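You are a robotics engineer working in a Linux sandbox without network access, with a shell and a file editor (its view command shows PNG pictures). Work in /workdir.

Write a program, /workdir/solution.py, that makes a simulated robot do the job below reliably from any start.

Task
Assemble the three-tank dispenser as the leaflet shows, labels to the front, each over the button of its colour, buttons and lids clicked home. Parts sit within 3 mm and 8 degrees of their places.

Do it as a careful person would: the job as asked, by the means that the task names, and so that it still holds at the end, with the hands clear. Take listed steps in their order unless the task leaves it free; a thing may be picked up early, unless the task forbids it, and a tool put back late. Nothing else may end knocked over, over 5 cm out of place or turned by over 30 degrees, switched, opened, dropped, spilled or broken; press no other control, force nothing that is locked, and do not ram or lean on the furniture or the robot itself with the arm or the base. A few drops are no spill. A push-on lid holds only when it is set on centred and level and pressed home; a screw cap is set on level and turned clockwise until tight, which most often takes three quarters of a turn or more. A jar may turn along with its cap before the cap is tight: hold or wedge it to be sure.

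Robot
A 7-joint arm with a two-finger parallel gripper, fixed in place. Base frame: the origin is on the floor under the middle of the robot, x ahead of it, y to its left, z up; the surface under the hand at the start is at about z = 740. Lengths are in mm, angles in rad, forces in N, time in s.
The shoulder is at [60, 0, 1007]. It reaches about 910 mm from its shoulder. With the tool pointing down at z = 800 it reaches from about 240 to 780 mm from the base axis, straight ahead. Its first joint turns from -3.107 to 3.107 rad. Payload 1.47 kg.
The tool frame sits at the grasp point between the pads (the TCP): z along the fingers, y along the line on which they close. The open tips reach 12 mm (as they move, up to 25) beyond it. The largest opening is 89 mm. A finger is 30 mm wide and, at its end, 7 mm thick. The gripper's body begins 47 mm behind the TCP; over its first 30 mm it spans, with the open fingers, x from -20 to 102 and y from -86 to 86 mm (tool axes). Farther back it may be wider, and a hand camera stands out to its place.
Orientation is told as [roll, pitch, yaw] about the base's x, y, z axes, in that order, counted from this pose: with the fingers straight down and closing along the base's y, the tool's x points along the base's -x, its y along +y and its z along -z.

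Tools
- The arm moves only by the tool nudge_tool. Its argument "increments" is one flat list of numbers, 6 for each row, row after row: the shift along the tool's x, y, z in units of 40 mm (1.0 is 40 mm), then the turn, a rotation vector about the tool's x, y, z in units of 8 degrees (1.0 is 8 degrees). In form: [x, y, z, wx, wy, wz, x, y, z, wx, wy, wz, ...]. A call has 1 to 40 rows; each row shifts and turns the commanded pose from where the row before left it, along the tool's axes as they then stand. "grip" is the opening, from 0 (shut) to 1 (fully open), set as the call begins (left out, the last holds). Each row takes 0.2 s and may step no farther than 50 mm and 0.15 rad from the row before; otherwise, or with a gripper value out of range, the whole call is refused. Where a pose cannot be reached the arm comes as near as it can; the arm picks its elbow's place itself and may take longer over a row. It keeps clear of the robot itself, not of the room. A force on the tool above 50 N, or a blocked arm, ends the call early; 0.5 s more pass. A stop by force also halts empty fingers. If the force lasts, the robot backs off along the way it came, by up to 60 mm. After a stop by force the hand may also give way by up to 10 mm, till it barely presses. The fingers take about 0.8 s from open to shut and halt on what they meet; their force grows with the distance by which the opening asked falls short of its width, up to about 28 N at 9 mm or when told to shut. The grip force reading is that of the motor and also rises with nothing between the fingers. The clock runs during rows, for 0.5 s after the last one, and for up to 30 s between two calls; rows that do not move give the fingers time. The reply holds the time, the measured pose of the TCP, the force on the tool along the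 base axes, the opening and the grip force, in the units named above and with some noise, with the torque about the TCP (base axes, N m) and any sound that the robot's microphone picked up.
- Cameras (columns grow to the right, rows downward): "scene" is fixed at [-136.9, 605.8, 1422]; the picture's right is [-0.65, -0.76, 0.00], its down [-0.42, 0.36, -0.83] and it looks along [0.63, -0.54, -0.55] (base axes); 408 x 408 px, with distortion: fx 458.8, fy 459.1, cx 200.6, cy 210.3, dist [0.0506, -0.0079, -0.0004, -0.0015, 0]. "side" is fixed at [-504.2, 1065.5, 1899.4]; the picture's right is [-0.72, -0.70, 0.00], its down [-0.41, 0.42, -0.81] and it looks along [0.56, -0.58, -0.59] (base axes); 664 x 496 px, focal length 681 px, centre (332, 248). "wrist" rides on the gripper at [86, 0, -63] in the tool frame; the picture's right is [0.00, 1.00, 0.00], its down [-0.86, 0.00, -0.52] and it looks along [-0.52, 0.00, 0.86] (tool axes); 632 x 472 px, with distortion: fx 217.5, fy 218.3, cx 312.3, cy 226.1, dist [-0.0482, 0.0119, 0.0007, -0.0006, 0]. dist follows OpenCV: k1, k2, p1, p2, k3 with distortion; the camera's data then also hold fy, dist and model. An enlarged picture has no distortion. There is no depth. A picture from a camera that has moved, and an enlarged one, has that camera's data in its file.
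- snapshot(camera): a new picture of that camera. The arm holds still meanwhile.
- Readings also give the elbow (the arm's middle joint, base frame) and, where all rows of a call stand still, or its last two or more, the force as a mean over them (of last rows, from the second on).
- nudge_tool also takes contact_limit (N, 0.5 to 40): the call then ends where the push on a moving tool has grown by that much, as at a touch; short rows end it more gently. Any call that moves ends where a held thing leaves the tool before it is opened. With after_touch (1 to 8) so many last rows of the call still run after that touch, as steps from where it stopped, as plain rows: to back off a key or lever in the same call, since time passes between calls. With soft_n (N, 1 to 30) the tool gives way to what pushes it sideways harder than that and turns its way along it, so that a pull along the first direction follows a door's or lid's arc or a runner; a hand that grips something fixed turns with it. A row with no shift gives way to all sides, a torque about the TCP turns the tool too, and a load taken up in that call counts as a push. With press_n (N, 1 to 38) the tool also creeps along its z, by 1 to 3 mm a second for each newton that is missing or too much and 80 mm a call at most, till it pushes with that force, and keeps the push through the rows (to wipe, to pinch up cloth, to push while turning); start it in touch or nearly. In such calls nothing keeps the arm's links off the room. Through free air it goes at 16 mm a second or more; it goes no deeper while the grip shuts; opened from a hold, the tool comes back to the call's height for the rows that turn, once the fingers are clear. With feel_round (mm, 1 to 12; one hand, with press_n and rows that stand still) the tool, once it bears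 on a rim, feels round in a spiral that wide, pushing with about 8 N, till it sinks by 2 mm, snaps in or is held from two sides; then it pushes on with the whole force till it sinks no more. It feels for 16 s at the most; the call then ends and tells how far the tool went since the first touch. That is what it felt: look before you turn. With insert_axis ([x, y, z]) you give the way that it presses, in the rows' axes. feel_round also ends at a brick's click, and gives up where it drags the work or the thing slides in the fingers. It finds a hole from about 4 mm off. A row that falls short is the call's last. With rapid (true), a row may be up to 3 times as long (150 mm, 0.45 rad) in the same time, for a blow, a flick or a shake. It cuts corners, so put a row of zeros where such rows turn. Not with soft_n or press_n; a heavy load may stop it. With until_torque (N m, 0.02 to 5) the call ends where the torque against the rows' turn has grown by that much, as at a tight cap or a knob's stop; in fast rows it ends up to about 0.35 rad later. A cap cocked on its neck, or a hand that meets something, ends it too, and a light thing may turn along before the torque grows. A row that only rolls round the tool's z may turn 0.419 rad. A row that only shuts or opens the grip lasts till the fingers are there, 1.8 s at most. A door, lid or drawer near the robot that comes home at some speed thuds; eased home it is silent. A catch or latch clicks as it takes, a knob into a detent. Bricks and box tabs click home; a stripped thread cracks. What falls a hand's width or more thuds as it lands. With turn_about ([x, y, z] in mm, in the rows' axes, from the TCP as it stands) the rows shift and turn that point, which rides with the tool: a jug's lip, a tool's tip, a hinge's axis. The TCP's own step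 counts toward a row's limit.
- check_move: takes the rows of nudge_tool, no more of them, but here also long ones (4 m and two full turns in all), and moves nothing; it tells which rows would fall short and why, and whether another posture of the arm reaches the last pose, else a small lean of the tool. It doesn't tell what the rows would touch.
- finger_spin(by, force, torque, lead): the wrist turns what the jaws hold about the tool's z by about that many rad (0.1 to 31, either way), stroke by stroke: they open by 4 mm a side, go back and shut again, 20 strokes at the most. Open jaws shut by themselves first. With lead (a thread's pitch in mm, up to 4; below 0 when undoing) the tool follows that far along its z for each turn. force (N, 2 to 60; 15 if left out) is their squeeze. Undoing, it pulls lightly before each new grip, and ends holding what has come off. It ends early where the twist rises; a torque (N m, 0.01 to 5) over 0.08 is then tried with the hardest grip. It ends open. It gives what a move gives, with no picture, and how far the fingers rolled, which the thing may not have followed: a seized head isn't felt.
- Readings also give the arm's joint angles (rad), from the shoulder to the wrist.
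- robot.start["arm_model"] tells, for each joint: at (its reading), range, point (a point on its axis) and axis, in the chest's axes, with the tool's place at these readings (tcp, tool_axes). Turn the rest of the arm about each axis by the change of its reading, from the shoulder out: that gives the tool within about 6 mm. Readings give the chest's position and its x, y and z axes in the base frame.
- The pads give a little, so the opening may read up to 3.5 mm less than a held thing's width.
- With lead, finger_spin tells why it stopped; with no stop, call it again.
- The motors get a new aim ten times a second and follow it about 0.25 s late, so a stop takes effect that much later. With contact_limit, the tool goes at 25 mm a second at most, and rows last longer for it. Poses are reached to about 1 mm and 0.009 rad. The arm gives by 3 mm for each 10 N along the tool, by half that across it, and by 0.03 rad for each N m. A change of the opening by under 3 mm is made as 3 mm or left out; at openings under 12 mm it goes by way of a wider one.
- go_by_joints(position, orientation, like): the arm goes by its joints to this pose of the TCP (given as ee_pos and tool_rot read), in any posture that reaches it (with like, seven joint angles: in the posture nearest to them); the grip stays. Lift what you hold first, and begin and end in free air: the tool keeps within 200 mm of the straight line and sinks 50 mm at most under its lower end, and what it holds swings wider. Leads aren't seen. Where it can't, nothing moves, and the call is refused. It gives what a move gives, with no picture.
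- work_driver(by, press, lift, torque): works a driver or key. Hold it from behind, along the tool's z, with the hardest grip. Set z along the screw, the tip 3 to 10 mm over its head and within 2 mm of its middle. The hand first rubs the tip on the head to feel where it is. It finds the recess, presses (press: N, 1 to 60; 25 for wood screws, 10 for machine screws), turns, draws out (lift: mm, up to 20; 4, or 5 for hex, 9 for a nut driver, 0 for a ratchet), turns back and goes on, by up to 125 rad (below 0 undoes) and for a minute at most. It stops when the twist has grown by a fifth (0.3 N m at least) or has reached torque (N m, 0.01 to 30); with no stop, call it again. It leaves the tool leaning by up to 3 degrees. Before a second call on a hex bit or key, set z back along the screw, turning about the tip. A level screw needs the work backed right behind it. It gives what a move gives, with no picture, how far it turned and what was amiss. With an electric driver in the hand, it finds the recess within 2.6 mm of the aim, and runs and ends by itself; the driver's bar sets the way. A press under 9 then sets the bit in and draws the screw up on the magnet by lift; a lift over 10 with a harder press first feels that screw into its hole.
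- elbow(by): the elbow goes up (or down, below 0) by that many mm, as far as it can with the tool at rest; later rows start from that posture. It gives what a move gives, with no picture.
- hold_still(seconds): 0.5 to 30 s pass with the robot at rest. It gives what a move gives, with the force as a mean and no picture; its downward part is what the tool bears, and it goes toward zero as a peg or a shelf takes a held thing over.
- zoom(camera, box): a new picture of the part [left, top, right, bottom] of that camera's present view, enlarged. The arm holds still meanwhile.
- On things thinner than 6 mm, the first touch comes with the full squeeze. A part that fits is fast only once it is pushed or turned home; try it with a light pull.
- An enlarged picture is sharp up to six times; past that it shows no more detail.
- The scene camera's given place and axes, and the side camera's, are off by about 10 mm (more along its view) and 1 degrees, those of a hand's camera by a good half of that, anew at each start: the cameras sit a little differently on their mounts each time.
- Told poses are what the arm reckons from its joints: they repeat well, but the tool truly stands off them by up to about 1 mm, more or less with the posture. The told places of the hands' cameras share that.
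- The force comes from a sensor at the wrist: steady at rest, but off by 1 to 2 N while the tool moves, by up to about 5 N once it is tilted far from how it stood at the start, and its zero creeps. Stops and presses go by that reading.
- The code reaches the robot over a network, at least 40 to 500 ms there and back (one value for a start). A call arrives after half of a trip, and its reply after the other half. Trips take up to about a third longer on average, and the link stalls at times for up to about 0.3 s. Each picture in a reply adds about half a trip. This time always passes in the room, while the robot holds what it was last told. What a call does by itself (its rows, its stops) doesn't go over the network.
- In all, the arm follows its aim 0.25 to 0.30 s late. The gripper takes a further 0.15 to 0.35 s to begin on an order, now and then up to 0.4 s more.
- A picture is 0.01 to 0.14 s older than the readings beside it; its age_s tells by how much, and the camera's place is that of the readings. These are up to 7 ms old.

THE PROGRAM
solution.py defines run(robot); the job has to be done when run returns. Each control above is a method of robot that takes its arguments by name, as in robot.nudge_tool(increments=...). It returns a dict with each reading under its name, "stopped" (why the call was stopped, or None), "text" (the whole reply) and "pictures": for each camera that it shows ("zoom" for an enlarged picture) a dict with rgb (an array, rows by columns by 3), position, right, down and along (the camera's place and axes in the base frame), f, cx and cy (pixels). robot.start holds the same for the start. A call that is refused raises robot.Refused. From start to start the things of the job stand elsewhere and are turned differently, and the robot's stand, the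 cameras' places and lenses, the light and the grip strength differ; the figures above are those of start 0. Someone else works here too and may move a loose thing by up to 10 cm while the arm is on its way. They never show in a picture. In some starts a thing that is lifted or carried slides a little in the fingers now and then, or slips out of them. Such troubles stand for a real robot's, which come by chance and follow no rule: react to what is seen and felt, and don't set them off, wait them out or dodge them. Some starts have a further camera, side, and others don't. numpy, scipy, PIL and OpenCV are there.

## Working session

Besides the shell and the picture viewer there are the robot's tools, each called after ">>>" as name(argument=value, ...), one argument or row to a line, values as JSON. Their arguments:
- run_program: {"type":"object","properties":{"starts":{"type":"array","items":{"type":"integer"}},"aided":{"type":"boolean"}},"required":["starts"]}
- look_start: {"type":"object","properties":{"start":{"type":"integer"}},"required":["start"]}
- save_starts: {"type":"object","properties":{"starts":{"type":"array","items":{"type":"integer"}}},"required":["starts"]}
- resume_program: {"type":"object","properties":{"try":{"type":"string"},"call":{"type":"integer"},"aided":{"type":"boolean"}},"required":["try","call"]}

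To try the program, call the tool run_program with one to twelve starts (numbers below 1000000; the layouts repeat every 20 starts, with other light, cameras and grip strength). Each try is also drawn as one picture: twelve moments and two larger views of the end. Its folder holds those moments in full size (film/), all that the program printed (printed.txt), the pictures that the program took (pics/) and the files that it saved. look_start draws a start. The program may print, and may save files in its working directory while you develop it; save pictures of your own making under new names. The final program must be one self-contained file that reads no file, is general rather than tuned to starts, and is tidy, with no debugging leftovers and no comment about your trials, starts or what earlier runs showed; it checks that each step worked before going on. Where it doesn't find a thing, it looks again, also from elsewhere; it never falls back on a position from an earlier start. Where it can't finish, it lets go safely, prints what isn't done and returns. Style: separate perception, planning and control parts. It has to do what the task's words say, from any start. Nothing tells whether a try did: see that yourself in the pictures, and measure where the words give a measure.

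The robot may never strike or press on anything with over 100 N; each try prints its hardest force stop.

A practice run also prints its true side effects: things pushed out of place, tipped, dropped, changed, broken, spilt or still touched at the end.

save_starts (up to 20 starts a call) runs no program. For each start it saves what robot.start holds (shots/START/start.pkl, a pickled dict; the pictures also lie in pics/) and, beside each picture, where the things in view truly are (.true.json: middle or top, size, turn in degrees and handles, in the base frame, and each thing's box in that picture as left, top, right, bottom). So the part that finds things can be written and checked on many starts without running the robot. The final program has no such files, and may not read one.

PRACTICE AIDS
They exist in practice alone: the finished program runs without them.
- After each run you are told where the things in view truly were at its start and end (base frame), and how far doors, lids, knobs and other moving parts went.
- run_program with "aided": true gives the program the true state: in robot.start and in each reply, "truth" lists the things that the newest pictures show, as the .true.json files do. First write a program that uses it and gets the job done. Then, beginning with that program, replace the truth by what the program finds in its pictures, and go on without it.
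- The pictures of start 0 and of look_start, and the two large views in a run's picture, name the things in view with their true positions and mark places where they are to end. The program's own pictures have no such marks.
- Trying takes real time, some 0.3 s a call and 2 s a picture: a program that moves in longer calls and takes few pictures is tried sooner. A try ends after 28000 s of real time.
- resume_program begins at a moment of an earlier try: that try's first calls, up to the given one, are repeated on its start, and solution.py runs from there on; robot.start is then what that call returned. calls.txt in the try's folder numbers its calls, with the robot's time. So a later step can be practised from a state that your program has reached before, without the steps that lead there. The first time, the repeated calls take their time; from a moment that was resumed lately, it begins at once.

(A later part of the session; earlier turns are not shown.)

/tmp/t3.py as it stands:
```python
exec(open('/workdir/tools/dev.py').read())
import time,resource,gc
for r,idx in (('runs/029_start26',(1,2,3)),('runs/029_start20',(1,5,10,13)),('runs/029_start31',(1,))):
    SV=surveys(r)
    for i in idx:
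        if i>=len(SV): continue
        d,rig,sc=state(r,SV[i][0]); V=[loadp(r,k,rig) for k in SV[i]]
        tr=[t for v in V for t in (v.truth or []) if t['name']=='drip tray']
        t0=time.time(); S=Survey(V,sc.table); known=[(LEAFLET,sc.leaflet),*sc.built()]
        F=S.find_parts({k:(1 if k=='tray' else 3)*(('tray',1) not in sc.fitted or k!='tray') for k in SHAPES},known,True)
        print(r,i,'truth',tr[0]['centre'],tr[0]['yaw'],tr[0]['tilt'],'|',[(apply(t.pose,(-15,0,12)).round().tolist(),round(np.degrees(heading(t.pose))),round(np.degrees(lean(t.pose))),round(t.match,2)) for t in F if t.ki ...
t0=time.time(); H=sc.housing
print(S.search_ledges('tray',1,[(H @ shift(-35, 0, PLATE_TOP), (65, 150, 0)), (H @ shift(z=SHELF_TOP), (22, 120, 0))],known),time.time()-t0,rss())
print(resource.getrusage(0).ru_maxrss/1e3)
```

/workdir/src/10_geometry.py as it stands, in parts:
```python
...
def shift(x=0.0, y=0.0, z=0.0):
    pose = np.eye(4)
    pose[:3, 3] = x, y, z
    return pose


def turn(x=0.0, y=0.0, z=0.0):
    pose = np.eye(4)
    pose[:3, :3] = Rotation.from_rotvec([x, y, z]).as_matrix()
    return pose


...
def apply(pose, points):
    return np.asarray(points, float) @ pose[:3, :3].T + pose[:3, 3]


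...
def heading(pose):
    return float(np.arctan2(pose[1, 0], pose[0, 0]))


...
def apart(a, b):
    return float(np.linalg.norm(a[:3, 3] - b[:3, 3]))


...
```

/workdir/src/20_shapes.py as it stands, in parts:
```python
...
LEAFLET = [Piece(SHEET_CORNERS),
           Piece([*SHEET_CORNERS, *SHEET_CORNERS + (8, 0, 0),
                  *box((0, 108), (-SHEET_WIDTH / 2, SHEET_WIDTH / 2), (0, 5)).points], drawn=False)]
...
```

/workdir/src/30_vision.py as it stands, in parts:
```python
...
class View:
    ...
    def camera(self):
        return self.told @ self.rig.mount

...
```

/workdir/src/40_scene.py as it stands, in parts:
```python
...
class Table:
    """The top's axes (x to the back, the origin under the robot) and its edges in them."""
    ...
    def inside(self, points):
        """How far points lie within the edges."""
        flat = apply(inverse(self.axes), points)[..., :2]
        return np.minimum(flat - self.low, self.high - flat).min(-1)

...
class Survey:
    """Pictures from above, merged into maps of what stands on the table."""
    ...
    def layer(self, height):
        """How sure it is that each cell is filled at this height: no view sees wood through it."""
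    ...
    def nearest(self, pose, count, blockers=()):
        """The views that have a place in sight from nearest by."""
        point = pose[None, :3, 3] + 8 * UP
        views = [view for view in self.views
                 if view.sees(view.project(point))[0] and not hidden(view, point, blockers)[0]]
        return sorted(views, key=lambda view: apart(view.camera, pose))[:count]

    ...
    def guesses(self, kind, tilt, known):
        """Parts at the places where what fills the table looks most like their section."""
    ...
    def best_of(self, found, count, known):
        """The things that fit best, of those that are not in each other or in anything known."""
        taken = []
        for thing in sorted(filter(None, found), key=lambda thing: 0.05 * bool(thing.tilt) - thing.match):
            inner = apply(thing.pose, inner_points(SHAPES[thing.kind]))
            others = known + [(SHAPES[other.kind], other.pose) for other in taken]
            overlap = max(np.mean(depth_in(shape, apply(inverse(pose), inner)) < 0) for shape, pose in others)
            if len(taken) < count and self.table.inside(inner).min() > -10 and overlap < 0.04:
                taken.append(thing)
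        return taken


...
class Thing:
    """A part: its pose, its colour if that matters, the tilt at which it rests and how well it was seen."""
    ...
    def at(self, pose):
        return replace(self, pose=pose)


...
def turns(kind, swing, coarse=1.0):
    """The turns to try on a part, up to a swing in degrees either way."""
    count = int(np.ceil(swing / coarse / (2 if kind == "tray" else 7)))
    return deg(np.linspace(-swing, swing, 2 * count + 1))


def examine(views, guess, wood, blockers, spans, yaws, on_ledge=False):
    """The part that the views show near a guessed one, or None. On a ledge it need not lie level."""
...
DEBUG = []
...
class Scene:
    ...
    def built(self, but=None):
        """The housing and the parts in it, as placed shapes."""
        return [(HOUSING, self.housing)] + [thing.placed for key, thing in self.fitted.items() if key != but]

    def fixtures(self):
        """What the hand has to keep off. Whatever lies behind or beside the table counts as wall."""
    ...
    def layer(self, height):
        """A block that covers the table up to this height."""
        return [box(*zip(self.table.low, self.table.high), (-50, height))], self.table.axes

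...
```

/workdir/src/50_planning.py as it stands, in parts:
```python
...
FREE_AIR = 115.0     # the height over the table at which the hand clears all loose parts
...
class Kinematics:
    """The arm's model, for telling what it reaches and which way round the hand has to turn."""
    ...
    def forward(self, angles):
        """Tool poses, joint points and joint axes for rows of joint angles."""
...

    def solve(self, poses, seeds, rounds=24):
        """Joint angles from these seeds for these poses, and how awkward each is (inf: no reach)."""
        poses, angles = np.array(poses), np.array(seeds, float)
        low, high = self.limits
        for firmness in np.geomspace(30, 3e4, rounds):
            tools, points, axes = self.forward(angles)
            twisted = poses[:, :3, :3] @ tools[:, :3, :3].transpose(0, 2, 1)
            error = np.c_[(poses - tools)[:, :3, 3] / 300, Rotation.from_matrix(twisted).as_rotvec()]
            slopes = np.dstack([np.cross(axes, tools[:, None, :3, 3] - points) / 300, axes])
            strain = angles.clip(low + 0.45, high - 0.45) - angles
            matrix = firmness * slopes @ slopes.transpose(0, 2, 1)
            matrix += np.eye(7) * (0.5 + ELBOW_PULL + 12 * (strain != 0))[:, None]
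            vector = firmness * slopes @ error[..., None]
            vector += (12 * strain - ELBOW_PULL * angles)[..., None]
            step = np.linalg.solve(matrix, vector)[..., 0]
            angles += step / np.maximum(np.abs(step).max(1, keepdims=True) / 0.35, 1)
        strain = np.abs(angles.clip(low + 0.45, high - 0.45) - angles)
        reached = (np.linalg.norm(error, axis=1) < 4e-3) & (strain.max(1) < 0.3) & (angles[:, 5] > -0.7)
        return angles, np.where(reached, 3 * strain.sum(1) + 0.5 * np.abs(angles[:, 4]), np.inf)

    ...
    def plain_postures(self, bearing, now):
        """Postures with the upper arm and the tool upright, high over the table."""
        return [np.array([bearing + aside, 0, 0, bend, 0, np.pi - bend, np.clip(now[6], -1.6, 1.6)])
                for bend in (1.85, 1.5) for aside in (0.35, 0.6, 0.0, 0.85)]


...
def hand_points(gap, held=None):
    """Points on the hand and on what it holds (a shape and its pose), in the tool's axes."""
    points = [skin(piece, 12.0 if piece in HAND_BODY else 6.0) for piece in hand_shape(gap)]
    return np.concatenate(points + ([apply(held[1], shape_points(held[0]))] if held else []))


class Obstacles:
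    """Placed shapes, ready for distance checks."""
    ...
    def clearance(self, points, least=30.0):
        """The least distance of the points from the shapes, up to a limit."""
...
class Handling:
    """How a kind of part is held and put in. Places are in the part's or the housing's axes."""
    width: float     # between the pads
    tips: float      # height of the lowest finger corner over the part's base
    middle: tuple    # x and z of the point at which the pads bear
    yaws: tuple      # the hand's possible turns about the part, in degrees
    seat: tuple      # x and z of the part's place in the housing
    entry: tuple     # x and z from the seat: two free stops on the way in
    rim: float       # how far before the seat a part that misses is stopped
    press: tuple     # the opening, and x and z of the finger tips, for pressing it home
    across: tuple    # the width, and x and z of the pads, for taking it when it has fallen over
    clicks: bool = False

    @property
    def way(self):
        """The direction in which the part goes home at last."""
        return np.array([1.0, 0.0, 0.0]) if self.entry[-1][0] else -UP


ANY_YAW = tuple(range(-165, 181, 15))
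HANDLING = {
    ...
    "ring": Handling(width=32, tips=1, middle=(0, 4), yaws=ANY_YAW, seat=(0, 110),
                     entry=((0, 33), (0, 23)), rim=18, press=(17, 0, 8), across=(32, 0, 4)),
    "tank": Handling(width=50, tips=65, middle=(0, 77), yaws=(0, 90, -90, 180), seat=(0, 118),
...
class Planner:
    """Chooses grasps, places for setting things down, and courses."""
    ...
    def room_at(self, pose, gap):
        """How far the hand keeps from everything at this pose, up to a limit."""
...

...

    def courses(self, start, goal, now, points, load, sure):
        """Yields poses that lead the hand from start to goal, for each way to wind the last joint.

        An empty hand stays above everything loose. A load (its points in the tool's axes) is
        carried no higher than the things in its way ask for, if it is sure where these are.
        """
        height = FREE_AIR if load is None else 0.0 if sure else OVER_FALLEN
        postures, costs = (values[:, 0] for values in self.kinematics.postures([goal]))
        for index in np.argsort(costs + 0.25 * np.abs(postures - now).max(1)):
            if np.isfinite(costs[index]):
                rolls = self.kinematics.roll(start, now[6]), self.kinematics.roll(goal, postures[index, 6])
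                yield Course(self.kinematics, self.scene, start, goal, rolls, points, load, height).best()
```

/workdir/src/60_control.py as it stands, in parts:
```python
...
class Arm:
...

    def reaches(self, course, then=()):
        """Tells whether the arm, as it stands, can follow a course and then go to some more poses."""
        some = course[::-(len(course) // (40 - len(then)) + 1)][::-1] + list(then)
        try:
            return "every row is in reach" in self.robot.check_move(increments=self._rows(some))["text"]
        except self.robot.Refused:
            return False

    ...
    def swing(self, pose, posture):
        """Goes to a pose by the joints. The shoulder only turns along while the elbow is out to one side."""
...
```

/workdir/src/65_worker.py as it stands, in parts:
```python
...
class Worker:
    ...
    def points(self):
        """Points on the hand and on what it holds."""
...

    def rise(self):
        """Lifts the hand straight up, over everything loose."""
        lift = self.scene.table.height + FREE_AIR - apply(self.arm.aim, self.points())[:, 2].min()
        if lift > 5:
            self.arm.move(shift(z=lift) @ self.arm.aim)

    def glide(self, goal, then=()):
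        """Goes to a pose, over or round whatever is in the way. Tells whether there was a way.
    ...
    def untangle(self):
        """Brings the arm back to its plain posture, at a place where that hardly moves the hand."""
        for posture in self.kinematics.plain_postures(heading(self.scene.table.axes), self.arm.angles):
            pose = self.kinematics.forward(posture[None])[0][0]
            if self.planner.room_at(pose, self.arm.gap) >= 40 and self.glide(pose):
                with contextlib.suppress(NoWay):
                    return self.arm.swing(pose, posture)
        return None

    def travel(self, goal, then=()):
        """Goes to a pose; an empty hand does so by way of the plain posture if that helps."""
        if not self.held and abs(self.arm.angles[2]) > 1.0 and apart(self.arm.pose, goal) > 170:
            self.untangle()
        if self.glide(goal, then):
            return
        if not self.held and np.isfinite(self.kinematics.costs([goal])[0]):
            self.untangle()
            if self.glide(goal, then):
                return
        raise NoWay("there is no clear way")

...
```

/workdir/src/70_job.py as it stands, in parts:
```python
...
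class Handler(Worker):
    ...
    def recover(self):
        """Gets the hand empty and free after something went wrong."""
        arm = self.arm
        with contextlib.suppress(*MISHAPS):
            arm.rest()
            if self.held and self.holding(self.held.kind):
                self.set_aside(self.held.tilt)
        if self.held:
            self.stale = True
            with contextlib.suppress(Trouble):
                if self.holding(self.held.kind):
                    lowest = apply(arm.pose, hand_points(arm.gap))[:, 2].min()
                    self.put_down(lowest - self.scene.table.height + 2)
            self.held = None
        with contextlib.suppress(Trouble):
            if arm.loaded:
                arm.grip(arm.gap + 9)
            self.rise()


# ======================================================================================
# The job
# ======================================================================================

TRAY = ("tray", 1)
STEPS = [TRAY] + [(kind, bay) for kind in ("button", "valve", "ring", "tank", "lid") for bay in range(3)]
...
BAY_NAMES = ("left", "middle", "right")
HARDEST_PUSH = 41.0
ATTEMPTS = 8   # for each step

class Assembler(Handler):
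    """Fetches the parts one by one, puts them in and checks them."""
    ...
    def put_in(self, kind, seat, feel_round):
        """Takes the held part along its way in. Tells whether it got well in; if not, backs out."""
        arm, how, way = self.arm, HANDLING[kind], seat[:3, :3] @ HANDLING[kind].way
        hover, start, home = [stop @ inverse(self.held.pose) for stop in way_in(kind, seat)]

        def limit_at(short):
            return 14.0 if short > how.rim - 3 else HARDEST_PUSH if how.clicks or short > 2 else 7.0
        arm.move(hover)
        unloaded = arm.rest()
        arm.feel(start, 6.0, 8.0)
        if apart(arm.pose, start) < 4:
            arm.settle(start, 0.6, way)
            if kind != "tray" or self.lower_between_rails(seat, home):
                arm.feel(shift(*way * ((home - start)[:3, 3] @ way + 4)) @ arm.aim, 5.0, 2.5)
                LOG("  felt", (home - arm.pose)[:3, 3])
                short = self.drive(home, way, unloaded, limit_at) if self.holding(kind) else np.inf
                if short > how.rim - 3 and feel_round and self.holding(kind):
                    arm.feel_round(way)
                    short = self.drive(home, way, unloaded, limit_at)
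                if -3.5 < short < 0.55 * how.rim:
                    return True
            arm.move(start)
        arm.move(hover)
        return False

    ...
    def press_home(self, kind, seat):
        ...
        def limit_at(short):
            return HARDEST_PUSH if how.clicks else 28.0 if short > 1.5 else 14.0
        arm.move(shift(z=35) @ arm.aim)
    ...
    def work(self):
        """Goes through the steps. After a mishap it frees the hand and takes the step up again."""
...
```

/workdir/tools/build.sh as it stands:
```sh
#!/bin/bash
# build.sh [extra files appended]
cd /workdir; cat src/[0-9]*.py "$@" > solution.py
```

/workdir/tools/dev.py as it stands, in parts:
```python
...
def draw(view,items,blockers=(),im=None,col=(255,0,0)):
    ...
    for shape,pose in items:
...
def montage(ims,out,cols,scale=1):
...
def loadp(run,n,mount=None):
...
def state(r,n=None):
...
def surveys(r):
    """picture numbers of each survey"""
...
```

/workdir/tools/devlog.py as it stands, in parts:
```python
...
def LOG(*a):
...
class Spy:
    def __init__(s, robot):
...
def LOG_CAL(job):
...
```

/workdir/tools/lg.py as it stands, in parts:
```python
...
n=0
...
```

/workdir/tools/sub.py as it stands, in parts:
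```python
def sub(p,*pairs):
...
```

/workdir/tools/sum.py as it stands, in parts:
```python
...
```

```bash
cd /workdir && cat > /tmp/e5.py <<'E'
exec(open('/workdir/tools/sub.py').read())
sub('50_planning.py',
('''    clicks: bool = False
''','''    clicks: bool = False
    push: float = 41.0     # the hardest push on it
    caught: float = 0.55   # how far before the seat it may be let go, as a part of rim
'''),
('''entry=((0, 33), (0, 23)), rim=18, press=(17, 0, 8), across=(32, 0, 4)),''',
 '''entry=((0, 33), (0, 23)), rim=18, press=(17, 0, 8), across=(32, 0, 4),
                     push=19.0, caught=0.76),'''),
('''    def courses(self, start, goal, now, points, load, sure):
''','''    def joint_way(self, now, points, chance):
        """Postures that lead the empty hand to a plain one, as far from everything as a search finds."""
        kinematics, scene = self.kinematics, self.scene
        obstacles = Obstacles(scene.fixtures() + [scene.layer(FREE_AIR - 20)])
        low, high = kinematics.limits
        best, most = [], 0.0
        for goal in kinematics.plain_postures(heading(scene.table.axes), now) * 10:
            via = ((now + goal) / 2 + 0.4 * chance.normal(size=7)).clip(low + 0.25, high - 0.25)
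            way = np.r_[np.linspace(now, via, 21)[1:], np.linspace(via, goal, 21)[1:]]
            room = 130.0
            for tool, joints in zip(*kinematics.forward(way)[:2]):
                if room > most:
                    room = min(obstacles.clearance(apply(tool, points), room),
                               obstacles.clearance(joints[3:], room + 60) - 60)
            if room > max(most, 30.0):
                best, most = list(way[4::5]), room
        return best

    def courses(self, start, goal, now, points, load, sure):
'''))
sub('60_control.py',
('''    def reaches(self, course, then=()):
''','''    @property
    def wrist_flipped(self):
        """Tells whether the wrist is bent over backward, where it soon runs out of range."""
        return self.angles[5] < -0.7 or abs(self.angles[4]) > 2

    def reaches(self, course, then=()):
'''))
sub('65_worker.py',
('''        for posture in self.kinematics.plain_postures(heading(self.scene.table.axes), self.arm.angles):
            pose = self.kinematics.forward(posture[None])[0][0]
            if self.planner.room_at(pose, self.arm.gap) >= 40 and self.glide(pose):
                with contextlib.suppress(NoWay):
                    return self.arm.swing(pose, posture)
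        return None
''','''        arm = self.arm
        postures = self.kinematics.plain_postures(heading(self.scene.table.axes), arm.angles)
        for posture in () if arm.wrist_flipped else postures:
            pose = self.kinematics.pose_at(posture)
            if self.planner.room_at(pose, arm.gap) >= 40 and self.glide(pose):
                with contextlib.suppress(NoWay):
                    return arm.swing(pose, posture)
        return self.unwind()

    def unwind(self):
        """Brings the arm to its plain posture by the joints, from wherever it is."""
        arm, chance = self.arm, np.random.default_rng(0)
        for _ in range(4):
            with contextlib.suppress(NoWay):
                self.rise(FREE_AIR + 110)
            with contextlib.suppress(NoWay):
                way = self.planner.joint_way(arm.angles, self.points(), chance)
                for posture in way:
                    arm.swing(self.kinematics.pose_at(posture), posture)
                if way and not arm.wrist_flipped:
                    return
'''),
('''    def rise(self):
        """Lifts the hand straight up, over everything loose."""
        lift = self.scene.table.height + FREE_AIR -''','''    def rise(self, height=FREE_AIR):
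        """Lifts the hand straight up, over everything loose."""
        lift = self.scene.table.height + height -'''),
('''        if not self.held and abs(self.arm.angles[2]) > 1.0 and apart(self.arm.pose, goal) > 170:
''','''        elbow_askew = abs(self.arm.angles[2]) > 1.0 and apart(self.arm.pose, goal) > 170
        if not self.held and (elbow_askew or self.arm.wrist_flipped):
'''))
sub('50_planning.py',
('''    def solve(self, poses, seeds, rounds=24):
''','''    def pose_at(self, posture):
        return self.forward(posture[None])[0][0]

    def solve(self, poses, seeds, rounds=24):
'''))
sub('70_job.py',
('HARDEST_PUSH = 41.0\n',''),
('return 14.0 if short > how.rim - 3 else HARDEST_PUSH if how.clicks or short > 2 else 7.0','return 14.0 if short > how.rim - 3 else how.push if how.clicks or short > 2 else 7.0'),
('if -3.5 < short < 0.55 * how.rim:','if -3.5 < short < how.caught * how.rim:'),
('return HARDEST_PUSH if how.clicks else 28.0','return how.push if how.clicks else 28.0'))
E
python3 /tmp/e5.py; cat > /tmp/t8.py <<'E'
exec(open('/workdir/tools/dev.py').read())
import time
d,rig,sc=state('runs/030_start27',547)
K=Kinematics(d['start']); P=Planner(K,sc)
for now in (d['angles'],np.array([1.82,0.40,0.1,2.28,1.77,-1.35,-0.41]),np.array([1.54,0.28,0.35,1.4,2.54,-1.25,-1.94])):
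    t0=time.time(); pts=hand_points(45); w=P.joint_way(now,pts,np.random.default_rng(0)); print(now,K.pose_at(now)[:3,3],len(w),round(time.time()-t0,1))
    O=Obstacles(sc.fixtures()+[sc.layer(95)])
    for q in w: print('  ',q,K.pose_at(q)[:3,3].round(),round(O.clearance(apply(K.pose_at(q),pts),200.)))
E
python3 /tmp/t8.py
```

```text
[ 3.01 -0.71 -1.54  1.39  2.14 -1.26 -2.57] [ 460.61  358.73 1096.98] 8 0.6
   [ 2.66 -0.5  -1.19  1.32  1.75 -1.12 -2.55] [ 521.  298. 1336.] 139
   [ 2.31 -0.29 -0.84  1.25  1.37 -0.98 -2.52] [ 450.  265. 1556.] 200
   [ 1.96 -0.08 -0.49  1.19  0.98 -0.83 -2.5 ] [ 313.  322. 1681.] 200
   [ 1.61  0.13 -0.14  1.12  0.6  -0.69 -2.47] [ 214.  453. 1691.] 200
   [ 1.55  0.1  -0.1   1.3   0.45 -0.2  -2.25] [ 179.  599. 1579.] 164
   [ 1.5   0.06 -0.07  1.48  0.3   0.3  -2.04] [ 152.  664. 1387.] 144
   [ 1.44  0.03 -0.03  1.67  0.15  0.8  -1.82] [ 142.  616. 1182.] 155
   [ 1.39  0.    0.    1.85  0.    1.29 -1.6 ] [ 147.  471. 1033.] 175
[ 1.82  0.4   0.1   2.28  1.77 -1.35 -0.41] [186.06 394.93 970.42] 8 0.5
   [ 1.75  0.25  0.03  2.08  1.59 -0.9  -0.46] [ 197.  529. 1027.] 159
   [ 1.68  0.1  -0.05  1.88  1.4  -0.44 -0.51] [ 195.  622. 1175.] 142
   [ 1.61 -0.04 -0.12  1.69  1.22  0.01 -0.55] [ 187.  627. 1361.] 137
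   [ 1.53 -0.19 -0.2   1.49  1.03  0.46 -0.6 ] [ 171.  547. 1518.] 200
   [ 1.56 -0.14 -0.15  1.49  0.77  0.76 -0.55] [  79.  576. 1427.] 158
   [ 1.59 -0.1  -0.1   1.49  0.52  1.05 -0.51] [  23.  566. 1320.] 124
   [ 1.61 -0.05 -0.05  1.5   0.26  1.35 -0.46] [   8.  524. 1221.] 112
   [ 1.64  0.    0.    1.5   0.    1.64 -0.41] [  29.  464. 1155.] 122
[ 1.54  0.28  0.35  1.4   2.54 -1.25 -1.94] [  68.47  486.54 1094.84] 8 0.3
   [ 1.5   0.05  0.18  1.56  2.22 -0.96 -1.73] [ 204.  504. 1206.] 200
   [ 1.47 -0.18  0.    1.73  1.89 -0.67 -1.53] [ 309.  465. 1324.] 177
   [ 1.43 -0.41 -0.17  1.89  1.57 -0.38 -1.32] [ 379.  393. 1405.] 179
   [ 1.4  -0.64 -0.35  2.06  1.25 -0.09 -1.11] [ 417.  315. 1426.] 200
   [ 1.46 -0.48 -0.26  2.01  0.94  0.25 -1.23] [ 285.  465. 1390.] 183
   [ 1.52 -0.32 -0.17  1.95  0.62  0.6  -1.36] [ 149.  542. 1278.] 200
   [ 1.58 -0.16 -0.09  1.9   0.31  0.95 -1.48] [  56.  536. 1141.] 149
   [ 1.64  0.    0.    1.85  0.    1.29 -1.6 ] [  28.  478. 1033.] 136
```

```bash
cd /workdir && cat > tools/resume.py <<'E'
"""resume.py RUN STATE_N [stop after n more steps]: writes /tmp/res.py, an extra that takes the job up from a saved state"""
import sys,pickle,glob
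r,n=sys.argv[1],int(sys.argv[2]); more=int(sys.argv[3]) if len(sys.argv)>3 else 99
f=[f for f in sorted(glob.glob(r+'/state*.pkl')) if int(f[-8:-4])<=n][-1]
open('/tmp/res.py','w').write(f'''
_STATE = _pickle.loads({open(f,'rb').read()!r})
def run(robot):
    import traceback
    d = _STATE; spy = Spy(robot); shot = robot.snapshot(camera="wrist")
    spy.start = {{**d["start"], **robot.start, "pictures": shot["pictures"]}}
    for k in ("arm_model", "chest position", "chest axes"): spy.start[k] = d["start"][k]
    job = Assembler.__new__(Assembler)
    global find_table
    ft = find_table; find_table = lambda *a: Table(*d["table"])
    job.__init__(spy); find_table = ft
    rig, s = job.camera.rig, job.scene
    rig.place, rig.mount, rig._readings = d["rig"]
    s.housing, s.leaflet, s.wood = d["housing"], d["leaflet"], d["wood"]
    s.loose, s.fitted = [Thing(*t) for t in d["loose"]], {{k: Thing(*t) for k, t in d["fitted"].items()}}
    job.bay_hues, job.done, job.stale = d["hues"], d["done"], True
    LOG_CAL(job)
    for step in [x for x in STEPS if x not in job.done][{more}:]: job.failures[step] = 99
    try: job.work()
    except Exception: LOG("CRASH", traceback.format_exc())
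    print(len(job.done), "done"); LOG("END")
''')
E
python3 tools/resume.py runs/030_start27 547 3 && tools/build.sh tools/devlog.py /tmp/res.py
```

```text
(no output)
```

>>> resume_program(
  try="030_start27",
  call=382,
  aided=true,
)

```text
start 27: the program ran to its end; ended at 829 s after 157 calls; force stops 0; side effects: none; picture: runs/031_start27/film.png
truly, at the start (base frame, mm): drip tray middle [74.0, 513.0, 752.0], turned -76.0 degrees; valve middle [719.0, -133.0, 770.0], turned 161.0 degrees; seal ring middle [488.0, 470.0, 744.0], turned 170.0 degrees; green label tank middle [280.0, 431.0, 785.0], turned -23.0 degrees; valve middle [397.0, 190.0, 770.0], turned -152.0 degrees; seal ring middle [538.0, 430.0, 744.0], turned 29.0 degrees; yellow label tank middle [376.0, 469.0, 785.0], turned -31.0 degrees; valve middle [630.0, -113.0, 770.0], turned -118.0 degrees; seal ring middle [155.0, 677.0, 744.0], turned -31.0 degrees; pink label tank middle [337.0, 581.0, 785.0], turned -51.0 degrees; green push button middle [521.0, 20.0, 753.0], turned -33.0 degrees; tank lid middle [565.0, 118.0, 752.0], turned -50.0 degrees; yellow push button middle [595.0, -45.0, 753.0], turned -29.0 degrees; tank lid middle [611.0, 57.0, 752.0], turned -48.0 degrees; pink push button middle [483.0, 63.0, 753.0], turned -53.0 degrees; tank lid middle [688.0, -51.0, 752.0], turned -57.0 degrees
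truly, at the end (base frame, mm): drip tray middle [439.0, 291.0, 757.0], turned -45.0 degrees; valve middle [406.0, 371.0, 838.0], turned -102.0 degrees; seal ring middle [462.0, 314.0, 854.0], turned 111.0 degrees; green label tank middle [262.0, 497.0, 785.0], turned -45.0 degrees; valve middle [519.0, 258.0, 838.0], turned -106.0 degrees; seal ring middle [538.0, 430.0, 744.0], turned 29.0 degrees; yellow label tank middle [376.0, 469.0, 785.0], turned -31.0 degrees; valve middle [463.0, 314.0, 838.0], turned -101.0 degrees; seal ring middle [406.0, 370.0, 854.0], turned -30.0 degrees; pink label tank middle [337.0, 581.0, 785.0], turned -51.0 degrees; green push button middle [378.0, 343.0, 824.0], turned -45.0 degrees; tank lid middle [565.0, 118.0, 752.0], turned -50.0 degrees; yellow push button middle [435.0, 286.0, 824.0], turned -45.0 degrees; tank lid middle [611.0, 57.0, 752.0], turned -48.0 degrees; pink push button middle [491.0, 230.0, 824.0], turned -45.0 degrees; tank lid middle [688.0, -51.0, 752.0], turned -57.0 degrees
9 done
```

```bash
cd /workdir && python3 tools/lg.py runs/031_start27 0 14 J | cut -c1-250 | sed -E 's/posit=.*like=/like=/' | head -16; python3 tools/sum.py runs/031_start27; python3 tools/lg.py runs/030_start21 136 196 M | grep -v -E "^#.*\[0 -?2[0-9][0-9]" | cut -c1-200 | grep -E "PICK|seen|TROUBLE|conta|grip=|SURVEY"; grep -o "T drip tray[^T]*" runs/030_start21/log.txt | sed -n '4,12p' | cut -c1-100
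```

```text
CAL [-3.06  0.56 -8.48  0.14  0.39  0.15] [ 86.38  -0.06 -63.84] [462.29 314.84 740.  ] 45.07438883380731 [ 92.52  21.12 -53.05]
===== valve 2
#1 [104.3 0.5 -33.7 0 0 0 6] -> 589.1 [192.1 375.2 993.2] [0.7 72.1 -169.2] F [-0.3 0.3 -0.2] gap 44.8 0.1 J [1.77 0.35 0.14 2.27 1.83 -1.42 -0.52]
#2 go_by like=[1.82 0.24 -0.01 2.15 1.61 -1.31 -0.54] -> 590.7 [215.8 447.0 1082.8] [-45.8 72.1 155.2] F [-0.9 0.6 0.7] gap 44.8 0 J [1.78 0.24 0.04 2.15 1.61 -1.32 -0.55]
#3 go_by like=[1.87 0.12 -0.15 2.04 1.38 -1.2 -0.56] -> 591.8 [240.4 488.6 1200.0] [-83.5 67.7 127.7] F [-0.4 0.4 0.1] gap 44.8 0.1 J [1.71 0.12 0.01 2.04 1.38 -1.22 -0.57]
#4 go_by like=[1.91 0.01 -0.29 1.92 1.16 -1.1 -0.59] -> 592.9 [269.4 491.3 1330.7] [-111.1 61.7 108.1] F [-0.5 0.2 -0.1] gap 44.8 0.1 J [1.63 0.01 -0.01 1.92 1.16 -1.1 -0.59]
#5 go_by like=[1.96 -0.1 -0.44 1.81 0.93 -0.99 -0.61] -> 594.9 [300.8 456.0 1457.1] [-131.9 54.7 92.6] F [-0.4 0.4 -0.1] gap 44.8 0 J [1.87 -0.1 -0.36 1.81 0.94 -0.99 -0.6]
#6 go_by like=[1.82 -0.08 -0.33 1.82 0.7 -0.42 -0.59] -> 596.3 [227.2 584.4 1411.7] [-137.3 78.6 112.9] F [-0.2 0.4 -0.1] gap 44.8 0.1 J [1.84 -0.08 -0.35 1.82 0.7 -0.43 -0.58]
#7 go_by like=[1.67 -0.05 -0.22 1.83 0.47 0.15 -0.56] -> 597.8 [154.1 639.3 1287.6] [10.4 70.4 -81.3] F [-0.2 0.1 -0.2] gap 44.8 0 J [1.72 -0.05 -0.26 1.83 0.46 0.14 -0.56]
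#8 go_by like=[1.53 -0.03 -0.11 1.84 0.23 0.72 -0.54] -> 600.1 [126.1 596.9 1138.1] [6.1 36.1 -72.8] F [-0.2 0 -0.3] gap 44.8 0 J [1.65 -0.02 -0.23 1.84 0.24 0.72 -0.55]
#9 go_by like=[1.39 0 0 1.85 0 1.29 -0.52] -> 601.5 [146.6 470.7 1033.0] [-0.1 -0.2 -70.7] F [-0.3 -0.5 -0.5] gap 44.8 0.1 J [1.59 0 -0.2 1.85 0 1.3 -0.52]
#11 [30.4 -73.9 -60.4 -16.9 31.0 61.1 12] -> 604.9 [71.2 486.6 1096.6] [-0.3 31.0 -135.0] F [0 -0.1 0.1] gap 44.8 0 J [1.48 -0.25 0.21 2.08 -0.44 1.0 1.09]
## runs/031_start27 END calls 156 swings 11 surveys 1
SURVEY [('tray' 0 425.0 122.0 0.54) ('tank' 0 662.0 226.0 0.81) ('tank' 0 620.0 125.0 0.81) ('tank' 0 597.0 342.0 0.79) ('lid' 0 562.0 -419.0 0.86) ('lid' 0 531.0 -336.0 0.83) ('lid' 0 501.0 -237.0 0.
PICK tray 0 [424.91 122.03 738.33] cost 0.42 gap 28 [ 475.12  163.47  766.05    0.42   -1.99 -141.13]
#139 [0 0 0 0 0 0 1] grip=0.32 -> 236.6 [474.9 163.3 880.5] [1.8 0 -141.3] F [-0.3 0 -0.33] M [-0.01 -0.05 0] gap 28.1 0.1
#142 [0.2 -1.9 69.3 0 0 0 9] conta=6.0 -> 241.8 [474.2 163.3 810.4] [1.8 -0.1 -141.3] F [-0.3 0.1 -0.2] M [-0.02 -0.05 0] gap 28.1 0.1
seen (0.53 0.84 0.61 0.01) [ 1.34 -1.46 -0.   -0.   -0.    2.54]
#145 [0.2 -1.2 45.0 0 0 0 6] conta=6.0 -> 245.3 [471.3 165.6 789.6] [1.7 0 -138.4] F [-0.7 -0.4 1.1] M [0 -0.03 0] gap 28.1 0.1 stopped in row 5: the force on the tool changed by as much as was aske
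TROUBLE tray 1 the hand met something on its way
SURVEY [('tray' 0 423.0 124.0 0.6) ('tank' 0 620.0 126.0 0.83) ('tank' 0 662.0 226.0 0.81) ('tank' 180 597.0 342.0 0.84) ('lid' 0 501.0 -236.0 0.73) ('lid' 0 532.0 -335.0 0.73) ('lid' 0 562.0 -419.0 0
PICK tray 0 [423.42 123.92 740.  ] cost 0.27 gap 28 [373.49  82.3  767.96  -0.    -0.    39.82]
#184 [0 0 0 0 0 0 1] grip=0.32 -> 320.0 [660.4 166.2 1095.7] [-0.1 30.9 179.8] F [-1.02 -0.83 0.75] M [0.07 -0.06 0.07] gap 28.1 0.1
#189 [0 0 66.8 0 0 0 9] conta=6.0 -> 330.5 [373.8 82.1 812.9] [0 -0.1 40.0] F [-0.2 0.1 -0.4] M [-0.02 -0.02 0] gap 28.1 0.1
seen (0.5 0.84 0.6 0.01) [-3.05  8.97 -0.    0.   -0.   -0.34]
#192 [0 0 45.0 0 0 0 6] conta=6.0 -> 334.6 [365.5 87.2 768.1] [0 -0.1 39.5] F [-0.2 0 -0.5] M [-0.01 -0.02 -0.01] gap 28.1 0.1
seen (0.57 0.81 0.11 0.01) [ 0.17  5.75  0.   -0.    0.    0.58]
#194 [0 0 0 0 0 0 1] grip=0 -> 336.7 [365.4 87.1 768.1] [0 -0.1 39.5] F [-0.26 0.03 -0.5] M [-0.01 -0.04 -0.01] gap 0 23.1
TROUBLE tray 1 the fingers missed the tray
T drip tray [465.0, 166.0, 752.0] rel [-49.4, -2.1, 61.0] yaw -123.0 tilt 0 
T drip tray [465.0, 166.0, 752.0] rel [-50.6, -1.0, 16.5] yaw -123.0 tilt 0 
T drip tray [465.0, 166.0, 752.0] rel [-50.6, -0.7, 16.4] yaw -123.0 tilt 0 
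T drip tray [422.0, 144.0, 752.0] rel [-200.5, -18.6, 280.2] yaw 130.0 tilt 0 
T drip tray [422.0, 144.0, 752.0] rel [-200.5, -18.6, 280.2] yaw 130.0 tilt 0 
T drip tray [422.0, 144.0, 752.0] rel [-53.3, -22.0, 127.9] yaw 130.0 tilt 0 
T drip tray [422.0, 144.0, 752.0] rel [-52.7, -19.4, 57.9] yaw 130.0 tilt 0 
T drip tray [423.0, 144.0, 752.0] rel [-199.1, -19.4, 282.2] yaw 130.0 tilt 0 
T drip tray [423.0, 144.0, 752.0] rel [-199.1, -19.4, 282.2] yaw 130.0 tilt 0 
```

```bash
cd /workdir && cat > /tmp/t2.py <<'E'
exec(open('/workdir/tools/dev.py').read())
import time,resource
for r,idx in (('runs/030_start21',(1,2,3)),('runs/029_start26',(3,)),('runs/029_start20',(13,))):
    SV=surveys(r)
    for i in idx:
        d,rig,sc=state(r,SV[i][0]); V=[loadp(r,k,rig) for k in SV[i]]
        tr=[t for v in V for t in (v.truth or []) if t['name']=='drip tray']
        print(r,i,len(V),'truth',tr[0]['centre'],tr[0]['yaw']+90,tr[0]['tilt'] if tr else None)
        S=Survey(V,sc.table); known=[(LEAFLET,sc.leaflet),*sc.built()]
        G=S.guesses('tray',0,known)
        for g in G[:4]:
            vs=S.nearest(g.ground,4,known); out=[]
            for spans in ((12,12,9),(15,30,9)):
              for spin in (0,np.pi):
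                b=examine(vs,g.at(g.pose@shift(z=9)@turn(z=spin)),S.wood,known,spans,turns('tray',6),True); nb=DEBUG[-1]
                out.append((nb.notes[0],*apply(nb.pose,(-15,0,12)).round().astype(int).tolist(),round(np.degrees(heading(nb.pose)))))
            print('  guess',apply(g.pose,(-15,0,12)).round()[:2],round(np.degrees(heading(g.pose))),out)
        if r.endswith('21') and i==1:
            vs=S.nearest(G[0].ground,4,known); montage([draw(v,[G[0].placed]) for v in vs],'/tmp/a.png',2,0.8)
E
python3 /tmp/t2.py 2>&1 | cut -c1-200
```

```text
runs/030_start21 1 16 truth [422.0, 144.0, 752.0] 220.0 0
  guess [424. 147.] -140 [(0.77, 425, 145, 752, -140), (0.7, 402, 125, 752, 40), (0.77, 425, 145, 752, -140), (0.7, 402, 125, 752, 40)]
  guess [417. 109.] 40 [(0.58, 408, 119, 751, 40), (0.62, 431, 138, 751, -140), (0.69, 402, 125, 752, 40), (0.77, 425, 145, 752, -140)]
  guess [385. 145.] 40 [(0.52, 395, 132, 754, 40), (0.6, 419, 152, 752, -140), (0.7, 402, 125, 752, 40), (0.78, 425, 145, 752, -140)]
  guess [454. 109.] -140 [(0.44, 446, 119, 752, -140), (0.41, 424, 100, 752, 40), (0.57, 436, 133, 750, -141), (0.51, 412, 115, 750, 39)]
runs/030_start21 2 16 truth [423.0, 144.0, 752.0] 220.0 0
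  guess [424. 147.] -140 [(0.7, 425, 146, 753, -140), (0.71, 402, 126, 751, 40), (0.7, 425, 146, 753, -140), (0.71, 402, 126, 751, 40)]
  guess [417. 109.] 40 [(0.6, 412, 115, 751, 40), (0.62, 435, 134, 750, -140), (0.71, 402, 126, 752, 40), (0.72, 425, 146, 753, -140)]
  guess [385. 145.] 40 [(0.59, 396, 133, 751, 40), (0.6, 419, 153, 752, -140), (0.71, 402, 126, 751, 40), (0.78, 425, 146, 752, -140)]
  guess [454. 109.] -140 [(0.45, 446, 121, 753, -140), (0.41, 427, 96, 753, 40), (0.61, 435, 133, 751, -140), (0.59, 412, 114, 751, 40)]
runs/030_start21 3 16 truth [423.0, 144.0, 752.0] 220.0 0
  guess [424. 147.] -140 [(0.76, 425, 146, 752, -140), (0.68, 402, 126, 751, 40), (0.76, 425, 146, 752, -140), (0.68, 402, 126, 751, 40)]
  guess [417. 109.] 40 [(0.58, 408, 119, 751, 40), (0.6, 431, 138, 751, -140), (0.68, 402, 126, 751, 40), (0.76, 425, 146, 752, -140)]
  guess [385. 145.] 40 [(0.58, 396, 133, 751, 40), (0.59, 419, 153, 752, -140), (0.68, 402, 126, 751, 40), (0.76, 425, 146, 752, -140)]
  guess [454. 109.] -140 [(0.42, 448, 118, 754, -140), (0.42, 424, 100, 753, 40), (0.56, 435, 134, 751, -141), (0.55, 412, 115, 751, 39)]
runs/029_start26 3 16 truth [369.0, 24.0, 760.0] 0.0 1
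  guess [390.  23.] 180 [(0.6, 400, 23, 759, -180), (0.63, 370, 23, 761, 0), (0.6, 400, 23, 759, -180), (0.63, 370, 23, 761, 0)]
  guess [270. 478.] 5 [(0.63, 370, 23, 761, 0), (0.63, 370, 23, 761, 0), (0.63, 370, 23, 761, 0), (0.63, 370, 23, 761, 0)]
  guess [ 270. -570.] 5 [(0.63, 370, 23, 761, 0), (0.63, 370, 23, 761, 0), (0.63, 370, 23, 761, 0), (0.63, 370, 23, 761, 0)]
  guess [ 304. -350.] 175 [(0.63, 370, 23, 761, 0), (0.63, 370, 23, 761, 0), (0.63, 370, 23, 761, 0), (0.63, 370, 23, 761, 0)]
runs/029_start20 13 16 truth [413.0, -24.0, 759.0] -5.0 5
  guess [409. -26.] -5 [(0.65, 413, -28, 762, -6), (0.63, 443, -31, 762, 174), (0.65, 413, -28, 762, -6), (0.63, 443, -31, 762, 174)]
  guess [433. -51.] 180 [(0.51, 443, -37, 752, 174), (0.52, 413, -34, 752, -6), (0.63, 443, -31, 762, 174), (0.65, 413, -28, 762, -6)]
  guess [405. -74.] -5 [(0.43, 410, -60, 764, -5), (0.43, 440, -63, 765, 175), (0.47, 412, -44, 770, -5), (0.49, 442, -43, 762, 175)]
  guess [433.  -3.] 180 [(0.46, 444, -18, 757, 175), (0.51, 414, -14, 757, -6), (0.63, 443, -31, 762, 174), (0.65, 413, -28, 762, -6)]
```

View /tmp/a.png

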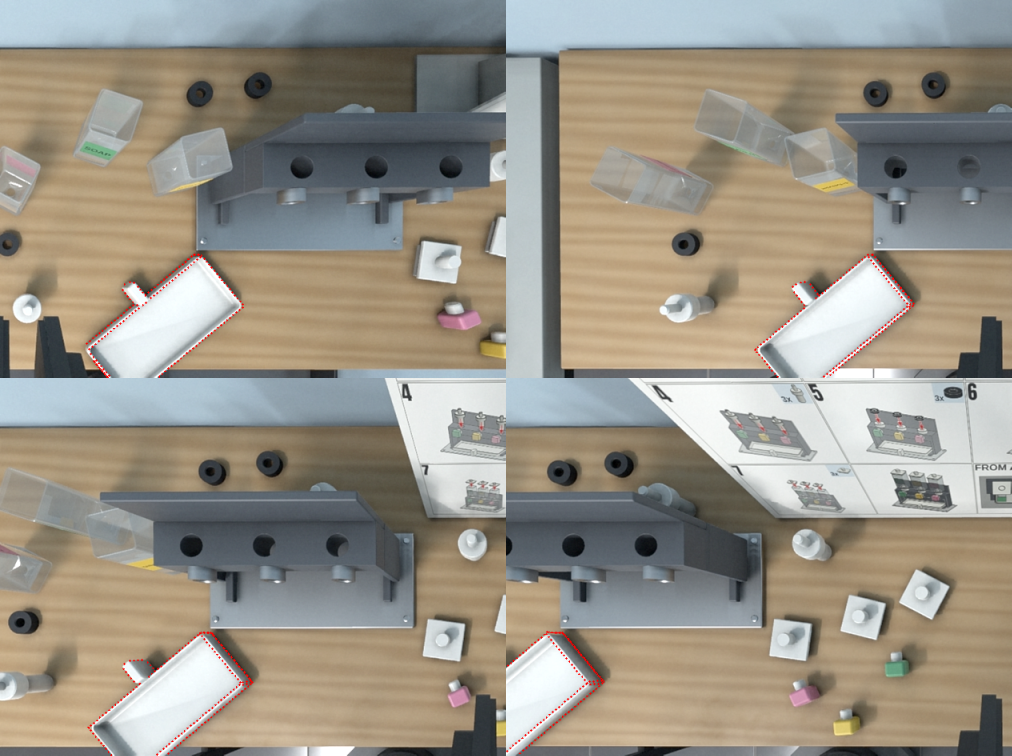

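```bash
cd /workdir && cat > /tmp/e6.py <<'E'
exec(open('/workdir/tools/sub.py').read())
sub('40_scene.py',("self.table.inside(inner).min() > -10 and overlap","self.table.inside(inner.mean(0)) > 3 and overlap"))
E
python3 /tmp/e6.py; cat tools/det.py | head -30; sed -i "s/for r,idx in .*/for r,idx in (('runs\/030_start21',(1,2)),):/; /^t0=time.time(); H/,\$d" /tmp/t3.py; python3 /tmp/t3.py | cut -c1-200
```

```text
exec(open('/workdir/tools/dev.py').read())
import time
def check(r,V,S,H,fitted,fallen,verbose=False):
    t0=time.time(); L=S.find_leaflet(); DEBUG.clear()
    T=[t for t in true_things(V) if not any(k==t.kind and np.linalg.norm((seat_of(k,b,H)-t.pose)[:2,3])<9 for k,b in fitted)]
    fixed=[(HOUSING,H),(LEAFLET,L)]+[Thing(k,seat_of(k,b,H)).placed for k,b in fitted]
    F=S.find_parts({k:(1 if k=='tray' else 3)-sum(a==k for a,b in fitted) for k in SHAPES},fixed,fallen)
    out=[]
    for i,t in enumerate(F):
        if t.kind=='tank':
            bl=fixed+[o.placed for o in F if o is not t]
            if fallen: t=right_end_up(V,t,bl)
            F[i]=read_label(V,t,S.wood,bl) if not t.tilt else t
    hues=read_leaflet(V,L,S.wood,[fixed[0]]+fixed[2:]+[t.placed for t in F])
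    print(r,len(F),'of',len(T),'leaflet',hues and np.degrees(hues).round(),round(time.time()-t0,1),end=' ')
    mins={}
    for t in T:
        c=[f for f in F if f.kind==t.kind and np.linalg.norm((f.ground-t.pose)[:2,3])<14]
        if not c: print('\n  MISSED',t.name,t.pose[:3,3],[(d.kind,d.tilt,d.notes) for d in DEBUG if d.kind==t.kind and np.linalg.norm((d.ground-t.pose)[:2,3])<25]); continue
        f=c[0]; per=np.radians(RESTS[f.kind][0]*(4 if f.kind=='tank' and f.hue is not None else 1)); dy=np.degrees(wrap(heading(f.pose)-heading(t.pose),per or 1e-9)); d=np.linalg.norm((f.ground-t.pose)[:2,3])
        if d>2.5 or abs(dy)>4 or f.tilt: print('\n  OFF',t.name,f.tilt,round(d,1),round(dy,1),round(f.match,2))
        mins[f.kind]=min(mins.get(f.kind,1),round(float(f.match),2))
        if f.kind=='tank' and not f.tilt: print(t.name[0]+(str(round(np.degrees(f.hue))) if f.hue is not None else '?'),end=' ')
    for f in F:
        if not [t for t in T if f.kind==t.kind and np.linalg.norm((f.ground-t.pose)[:2,3])<14]: print('\n  FALSE',f.kind,f.tilt,f.pose[:3,3],f.match)
    print(list(mins.values()),'fallen best',max([(round(float(d.match),2),d.kind,d.tilt) for d in DEBUG if d.tilt and d.tilt!=180],default=0))
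if __name__=='__main__':
    for r in sys.argv[2:]:
        if ':' in r:
            r,k=r.split(':'); ns=surveys(r)[int(k)]; d,rig,sc=state(r,max(ns[0],int(sorted(glob.glob(r+'/state*'))[0][-8:-4]))); V=[loadp(r,n,rig) for n in ns]
runs/030_start21 1 truth [422.0, 144.0, 752.0] 130.0 0 | [([425.0, 145.0, 752.0], -140, 0, np.float64(0.73))] 16 31 288
runs/030_start21 2 truth [423.0, 144.0, 752.0] 130.0 0 | [([424.0, 146.0, 752.0], -140, 0, np.float64(0.75))] 16 30 365
```

```bash
cd /workdir && tail -5 tools/det.py | cut -c1-200; R=$(ls -d runs/02[2-5]_start* | awk -F_start '{a[$2]=$0} END{for(k in a) print a[k]}' | sort); echo $R | wc -w; set -- $R; (timeout 550 python3 tools/det.py 0 $(for r in "${@:1:10}"; do echo $r; done) > /tmp/d1.txt 2>&1 &  timeout 550 python3 tools/det.py 0 "${@:11}" > /tmp/d2.txt 2>&1; wait); cat /tmp/d1.txt /tmp/d2.txt | cut -c1-170
```

```text
    for r in sys.argv[2:]:
        if ':' in r:
            r,k=r.split(':'); ns=surveys(r)[int(k)]; d,rig,sc=state(r,max(ns[0],int(sorted(glob.glob(r+'/state*'))[0][-8:-4]))); V=[loadp(r,n,rig) for n in ns]
            check(r+':'+k,V,Survey(V,sc.table),sc.housing,list(sc.fitted),sys.argv[1]=='f')
        else: check(r,*survey_run(r),[],sys.argv[1]=='f')
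19
runs/022_start0 16 of 16 leaflet [ 98.  24. -57.] 31.6 g99 y26 p-52 [0.62, 0.79, 0.82, 0.73, 0.88, 0.8] fallen best 0
runs/022_start1 16 of 16 leaflet [ 99.  24. -56.] 27.0 g98 y25 p-60 [0.77, 0.78, 0.84, 0.78, 0.89, 0.78] fallen best 0
runs/022_start6 16 of 16 leaflet [ 97.  23. -55.] 31.5 g98 y25 p? [0.6, 0.78, 0.7, 0.75, 0.86, 0.81] fallen best 0
runs/022_start8 16 of 16 leaflet [ 97.  24. -55.] 31.9 g99 y25 p-56 [0.73, 0.77, 0.77, 0.79, 0.76, 0.77] fallen best 0
runs/023_start10 16 of 16 leaflet [ 98.  24. -55.] 29.0 
  OFF seal ring 0 2.6 0.0 0.83

  OFF green label tank 0 4.3 0.7 0.79
g99 
  OFF seal ring 0 4.0 0.0 0.79

  OFF yellow label tank 0 3.8 0.4 0.82
y28 
  OFF pink label tank 0 3.5 0.2 0.78
p-55 
  OFF green push button 0 2.7 -0.1 0.89

  OFF tank lid 0 2.6 0.2 0.78

  OFF tank lid 0 2.7 0.3 0.77
[0.67, 0.78, 0.64, 0.78, 0.8, 0.77] fallen best 0
runs/023_start11 16 of 16 leaflet [ 96.  23. -54.] 30.4 g92 y21 p? [0.73, 0.68, 0.71, 0.81, 0.85, 0.72] fallen best 0
runs/023_start3 16 of 16 leaflet [100.  24. -55.] 29.8 g85 y28 
  OFF valve 0 2.7 -0.0 0.75
p? [0.74, 0.73, 0.77, 0.78, 0.87, 0.81] fallen best 0
runs/023_start4 16 of 16 leaflet [ 97.  24. -55.] 29.2 g89 y26 p? [0.75, 0.78, 0.83, 0.69, 0.86, 0.8] fallen best 0
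runs/024_start12 16 of 16 leaflet [ 94.  21. -52.] 25.3 
  OFF drip tray 0 2.8 -0.6 0.58

  OFF valve 0 2.6 0.0 0.75

  OFF seal ring 0 3.2 0.0 0.8

  OFF green label tank 0 2.6 0.2 0.69
g90 
  OFF yellow label tank 0 2.9 0.8 0.72
y26 
  OFF seal ring 0 3.3 0.0 0.77

  OFF pink label tank 0 3.0 0.9 0.58
p? 
  OFF green push button 0 2.6 -1.3 0.85
[0.58, 0.73, 0.77, 0.58, 0.85, 0.74] fallen best 0
runs/024_start13 16 of 16 leaflet [ 98.  22. -55.] 21.9 g100 y25 
  OFF seal ring 0 2.6 0.0 0.57
p-61 [0.66, 0.65, 0.57, 0.64, 0.67, 0.62] fallen best 0
runs/024_start14 16 of 16 leaflet [ 99.  23. -55.] 32.7 g100 y26 p-55 [0.72, 0.7, 0.75, 0.7, 0.75, 0.69] fallen best 0
runs/024_start16 16 of 16 leaflet [ 98.  24. -55.] 28.3 g98 y26 p? [0.68, 0.74, 0.85, 0.78, 0.85, 0.74] fallen best 0
runs/024_start9 16 of 16 leaflet [ 98.  23. -56.] 27.5 g76 y27 p-42 [0.65, 0.77, 0.74, 0.77, 0.85, 0.78] fallen best 0
runs/025_start15 16 of 16 leaflet [100.  24. -56.] 29.6 g96 y26 p-59 [0.71, 0.79, 0.65, 0.72, 0.91, 0.81] fallen best 0
runs/025_start17 16 of 16 leaflet [ 99.  24. -55.] 25.9 g96 y26 p? [0.83, 0.79, 0.87, 0.78, 0.9, 0.8] fallen best 0
runs/025_start18 16 of 16 leaflet [ 98.  23. -55.] 33.5 g100 y25 p-57 [0.64, 0.76, 0.84, 0.76, 0.89, 0.78] fallen best 0
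runs/025_start19 16 of 16 leaflet [100.  24. -58.] 26.9 g98 y24 p-72 [0.7, 0.77, 0.82, 0.69, 0.9, 0.84] fallen best 0
runs/025_start2 16 of 16 leaflet [100.  23. -57.] 24.9 g97 y25 p? [0.71, 0.8, 0.86, 0.78, 0.81, 0.73] fallen best 0
runs/025_start5 16 of 16 leaflet [100.  24. -57.] 31.0 g100 y27 p-55 [0.76, 0.76, 0.8, 0.75, 0.89, 0.76] fallen best 0
```

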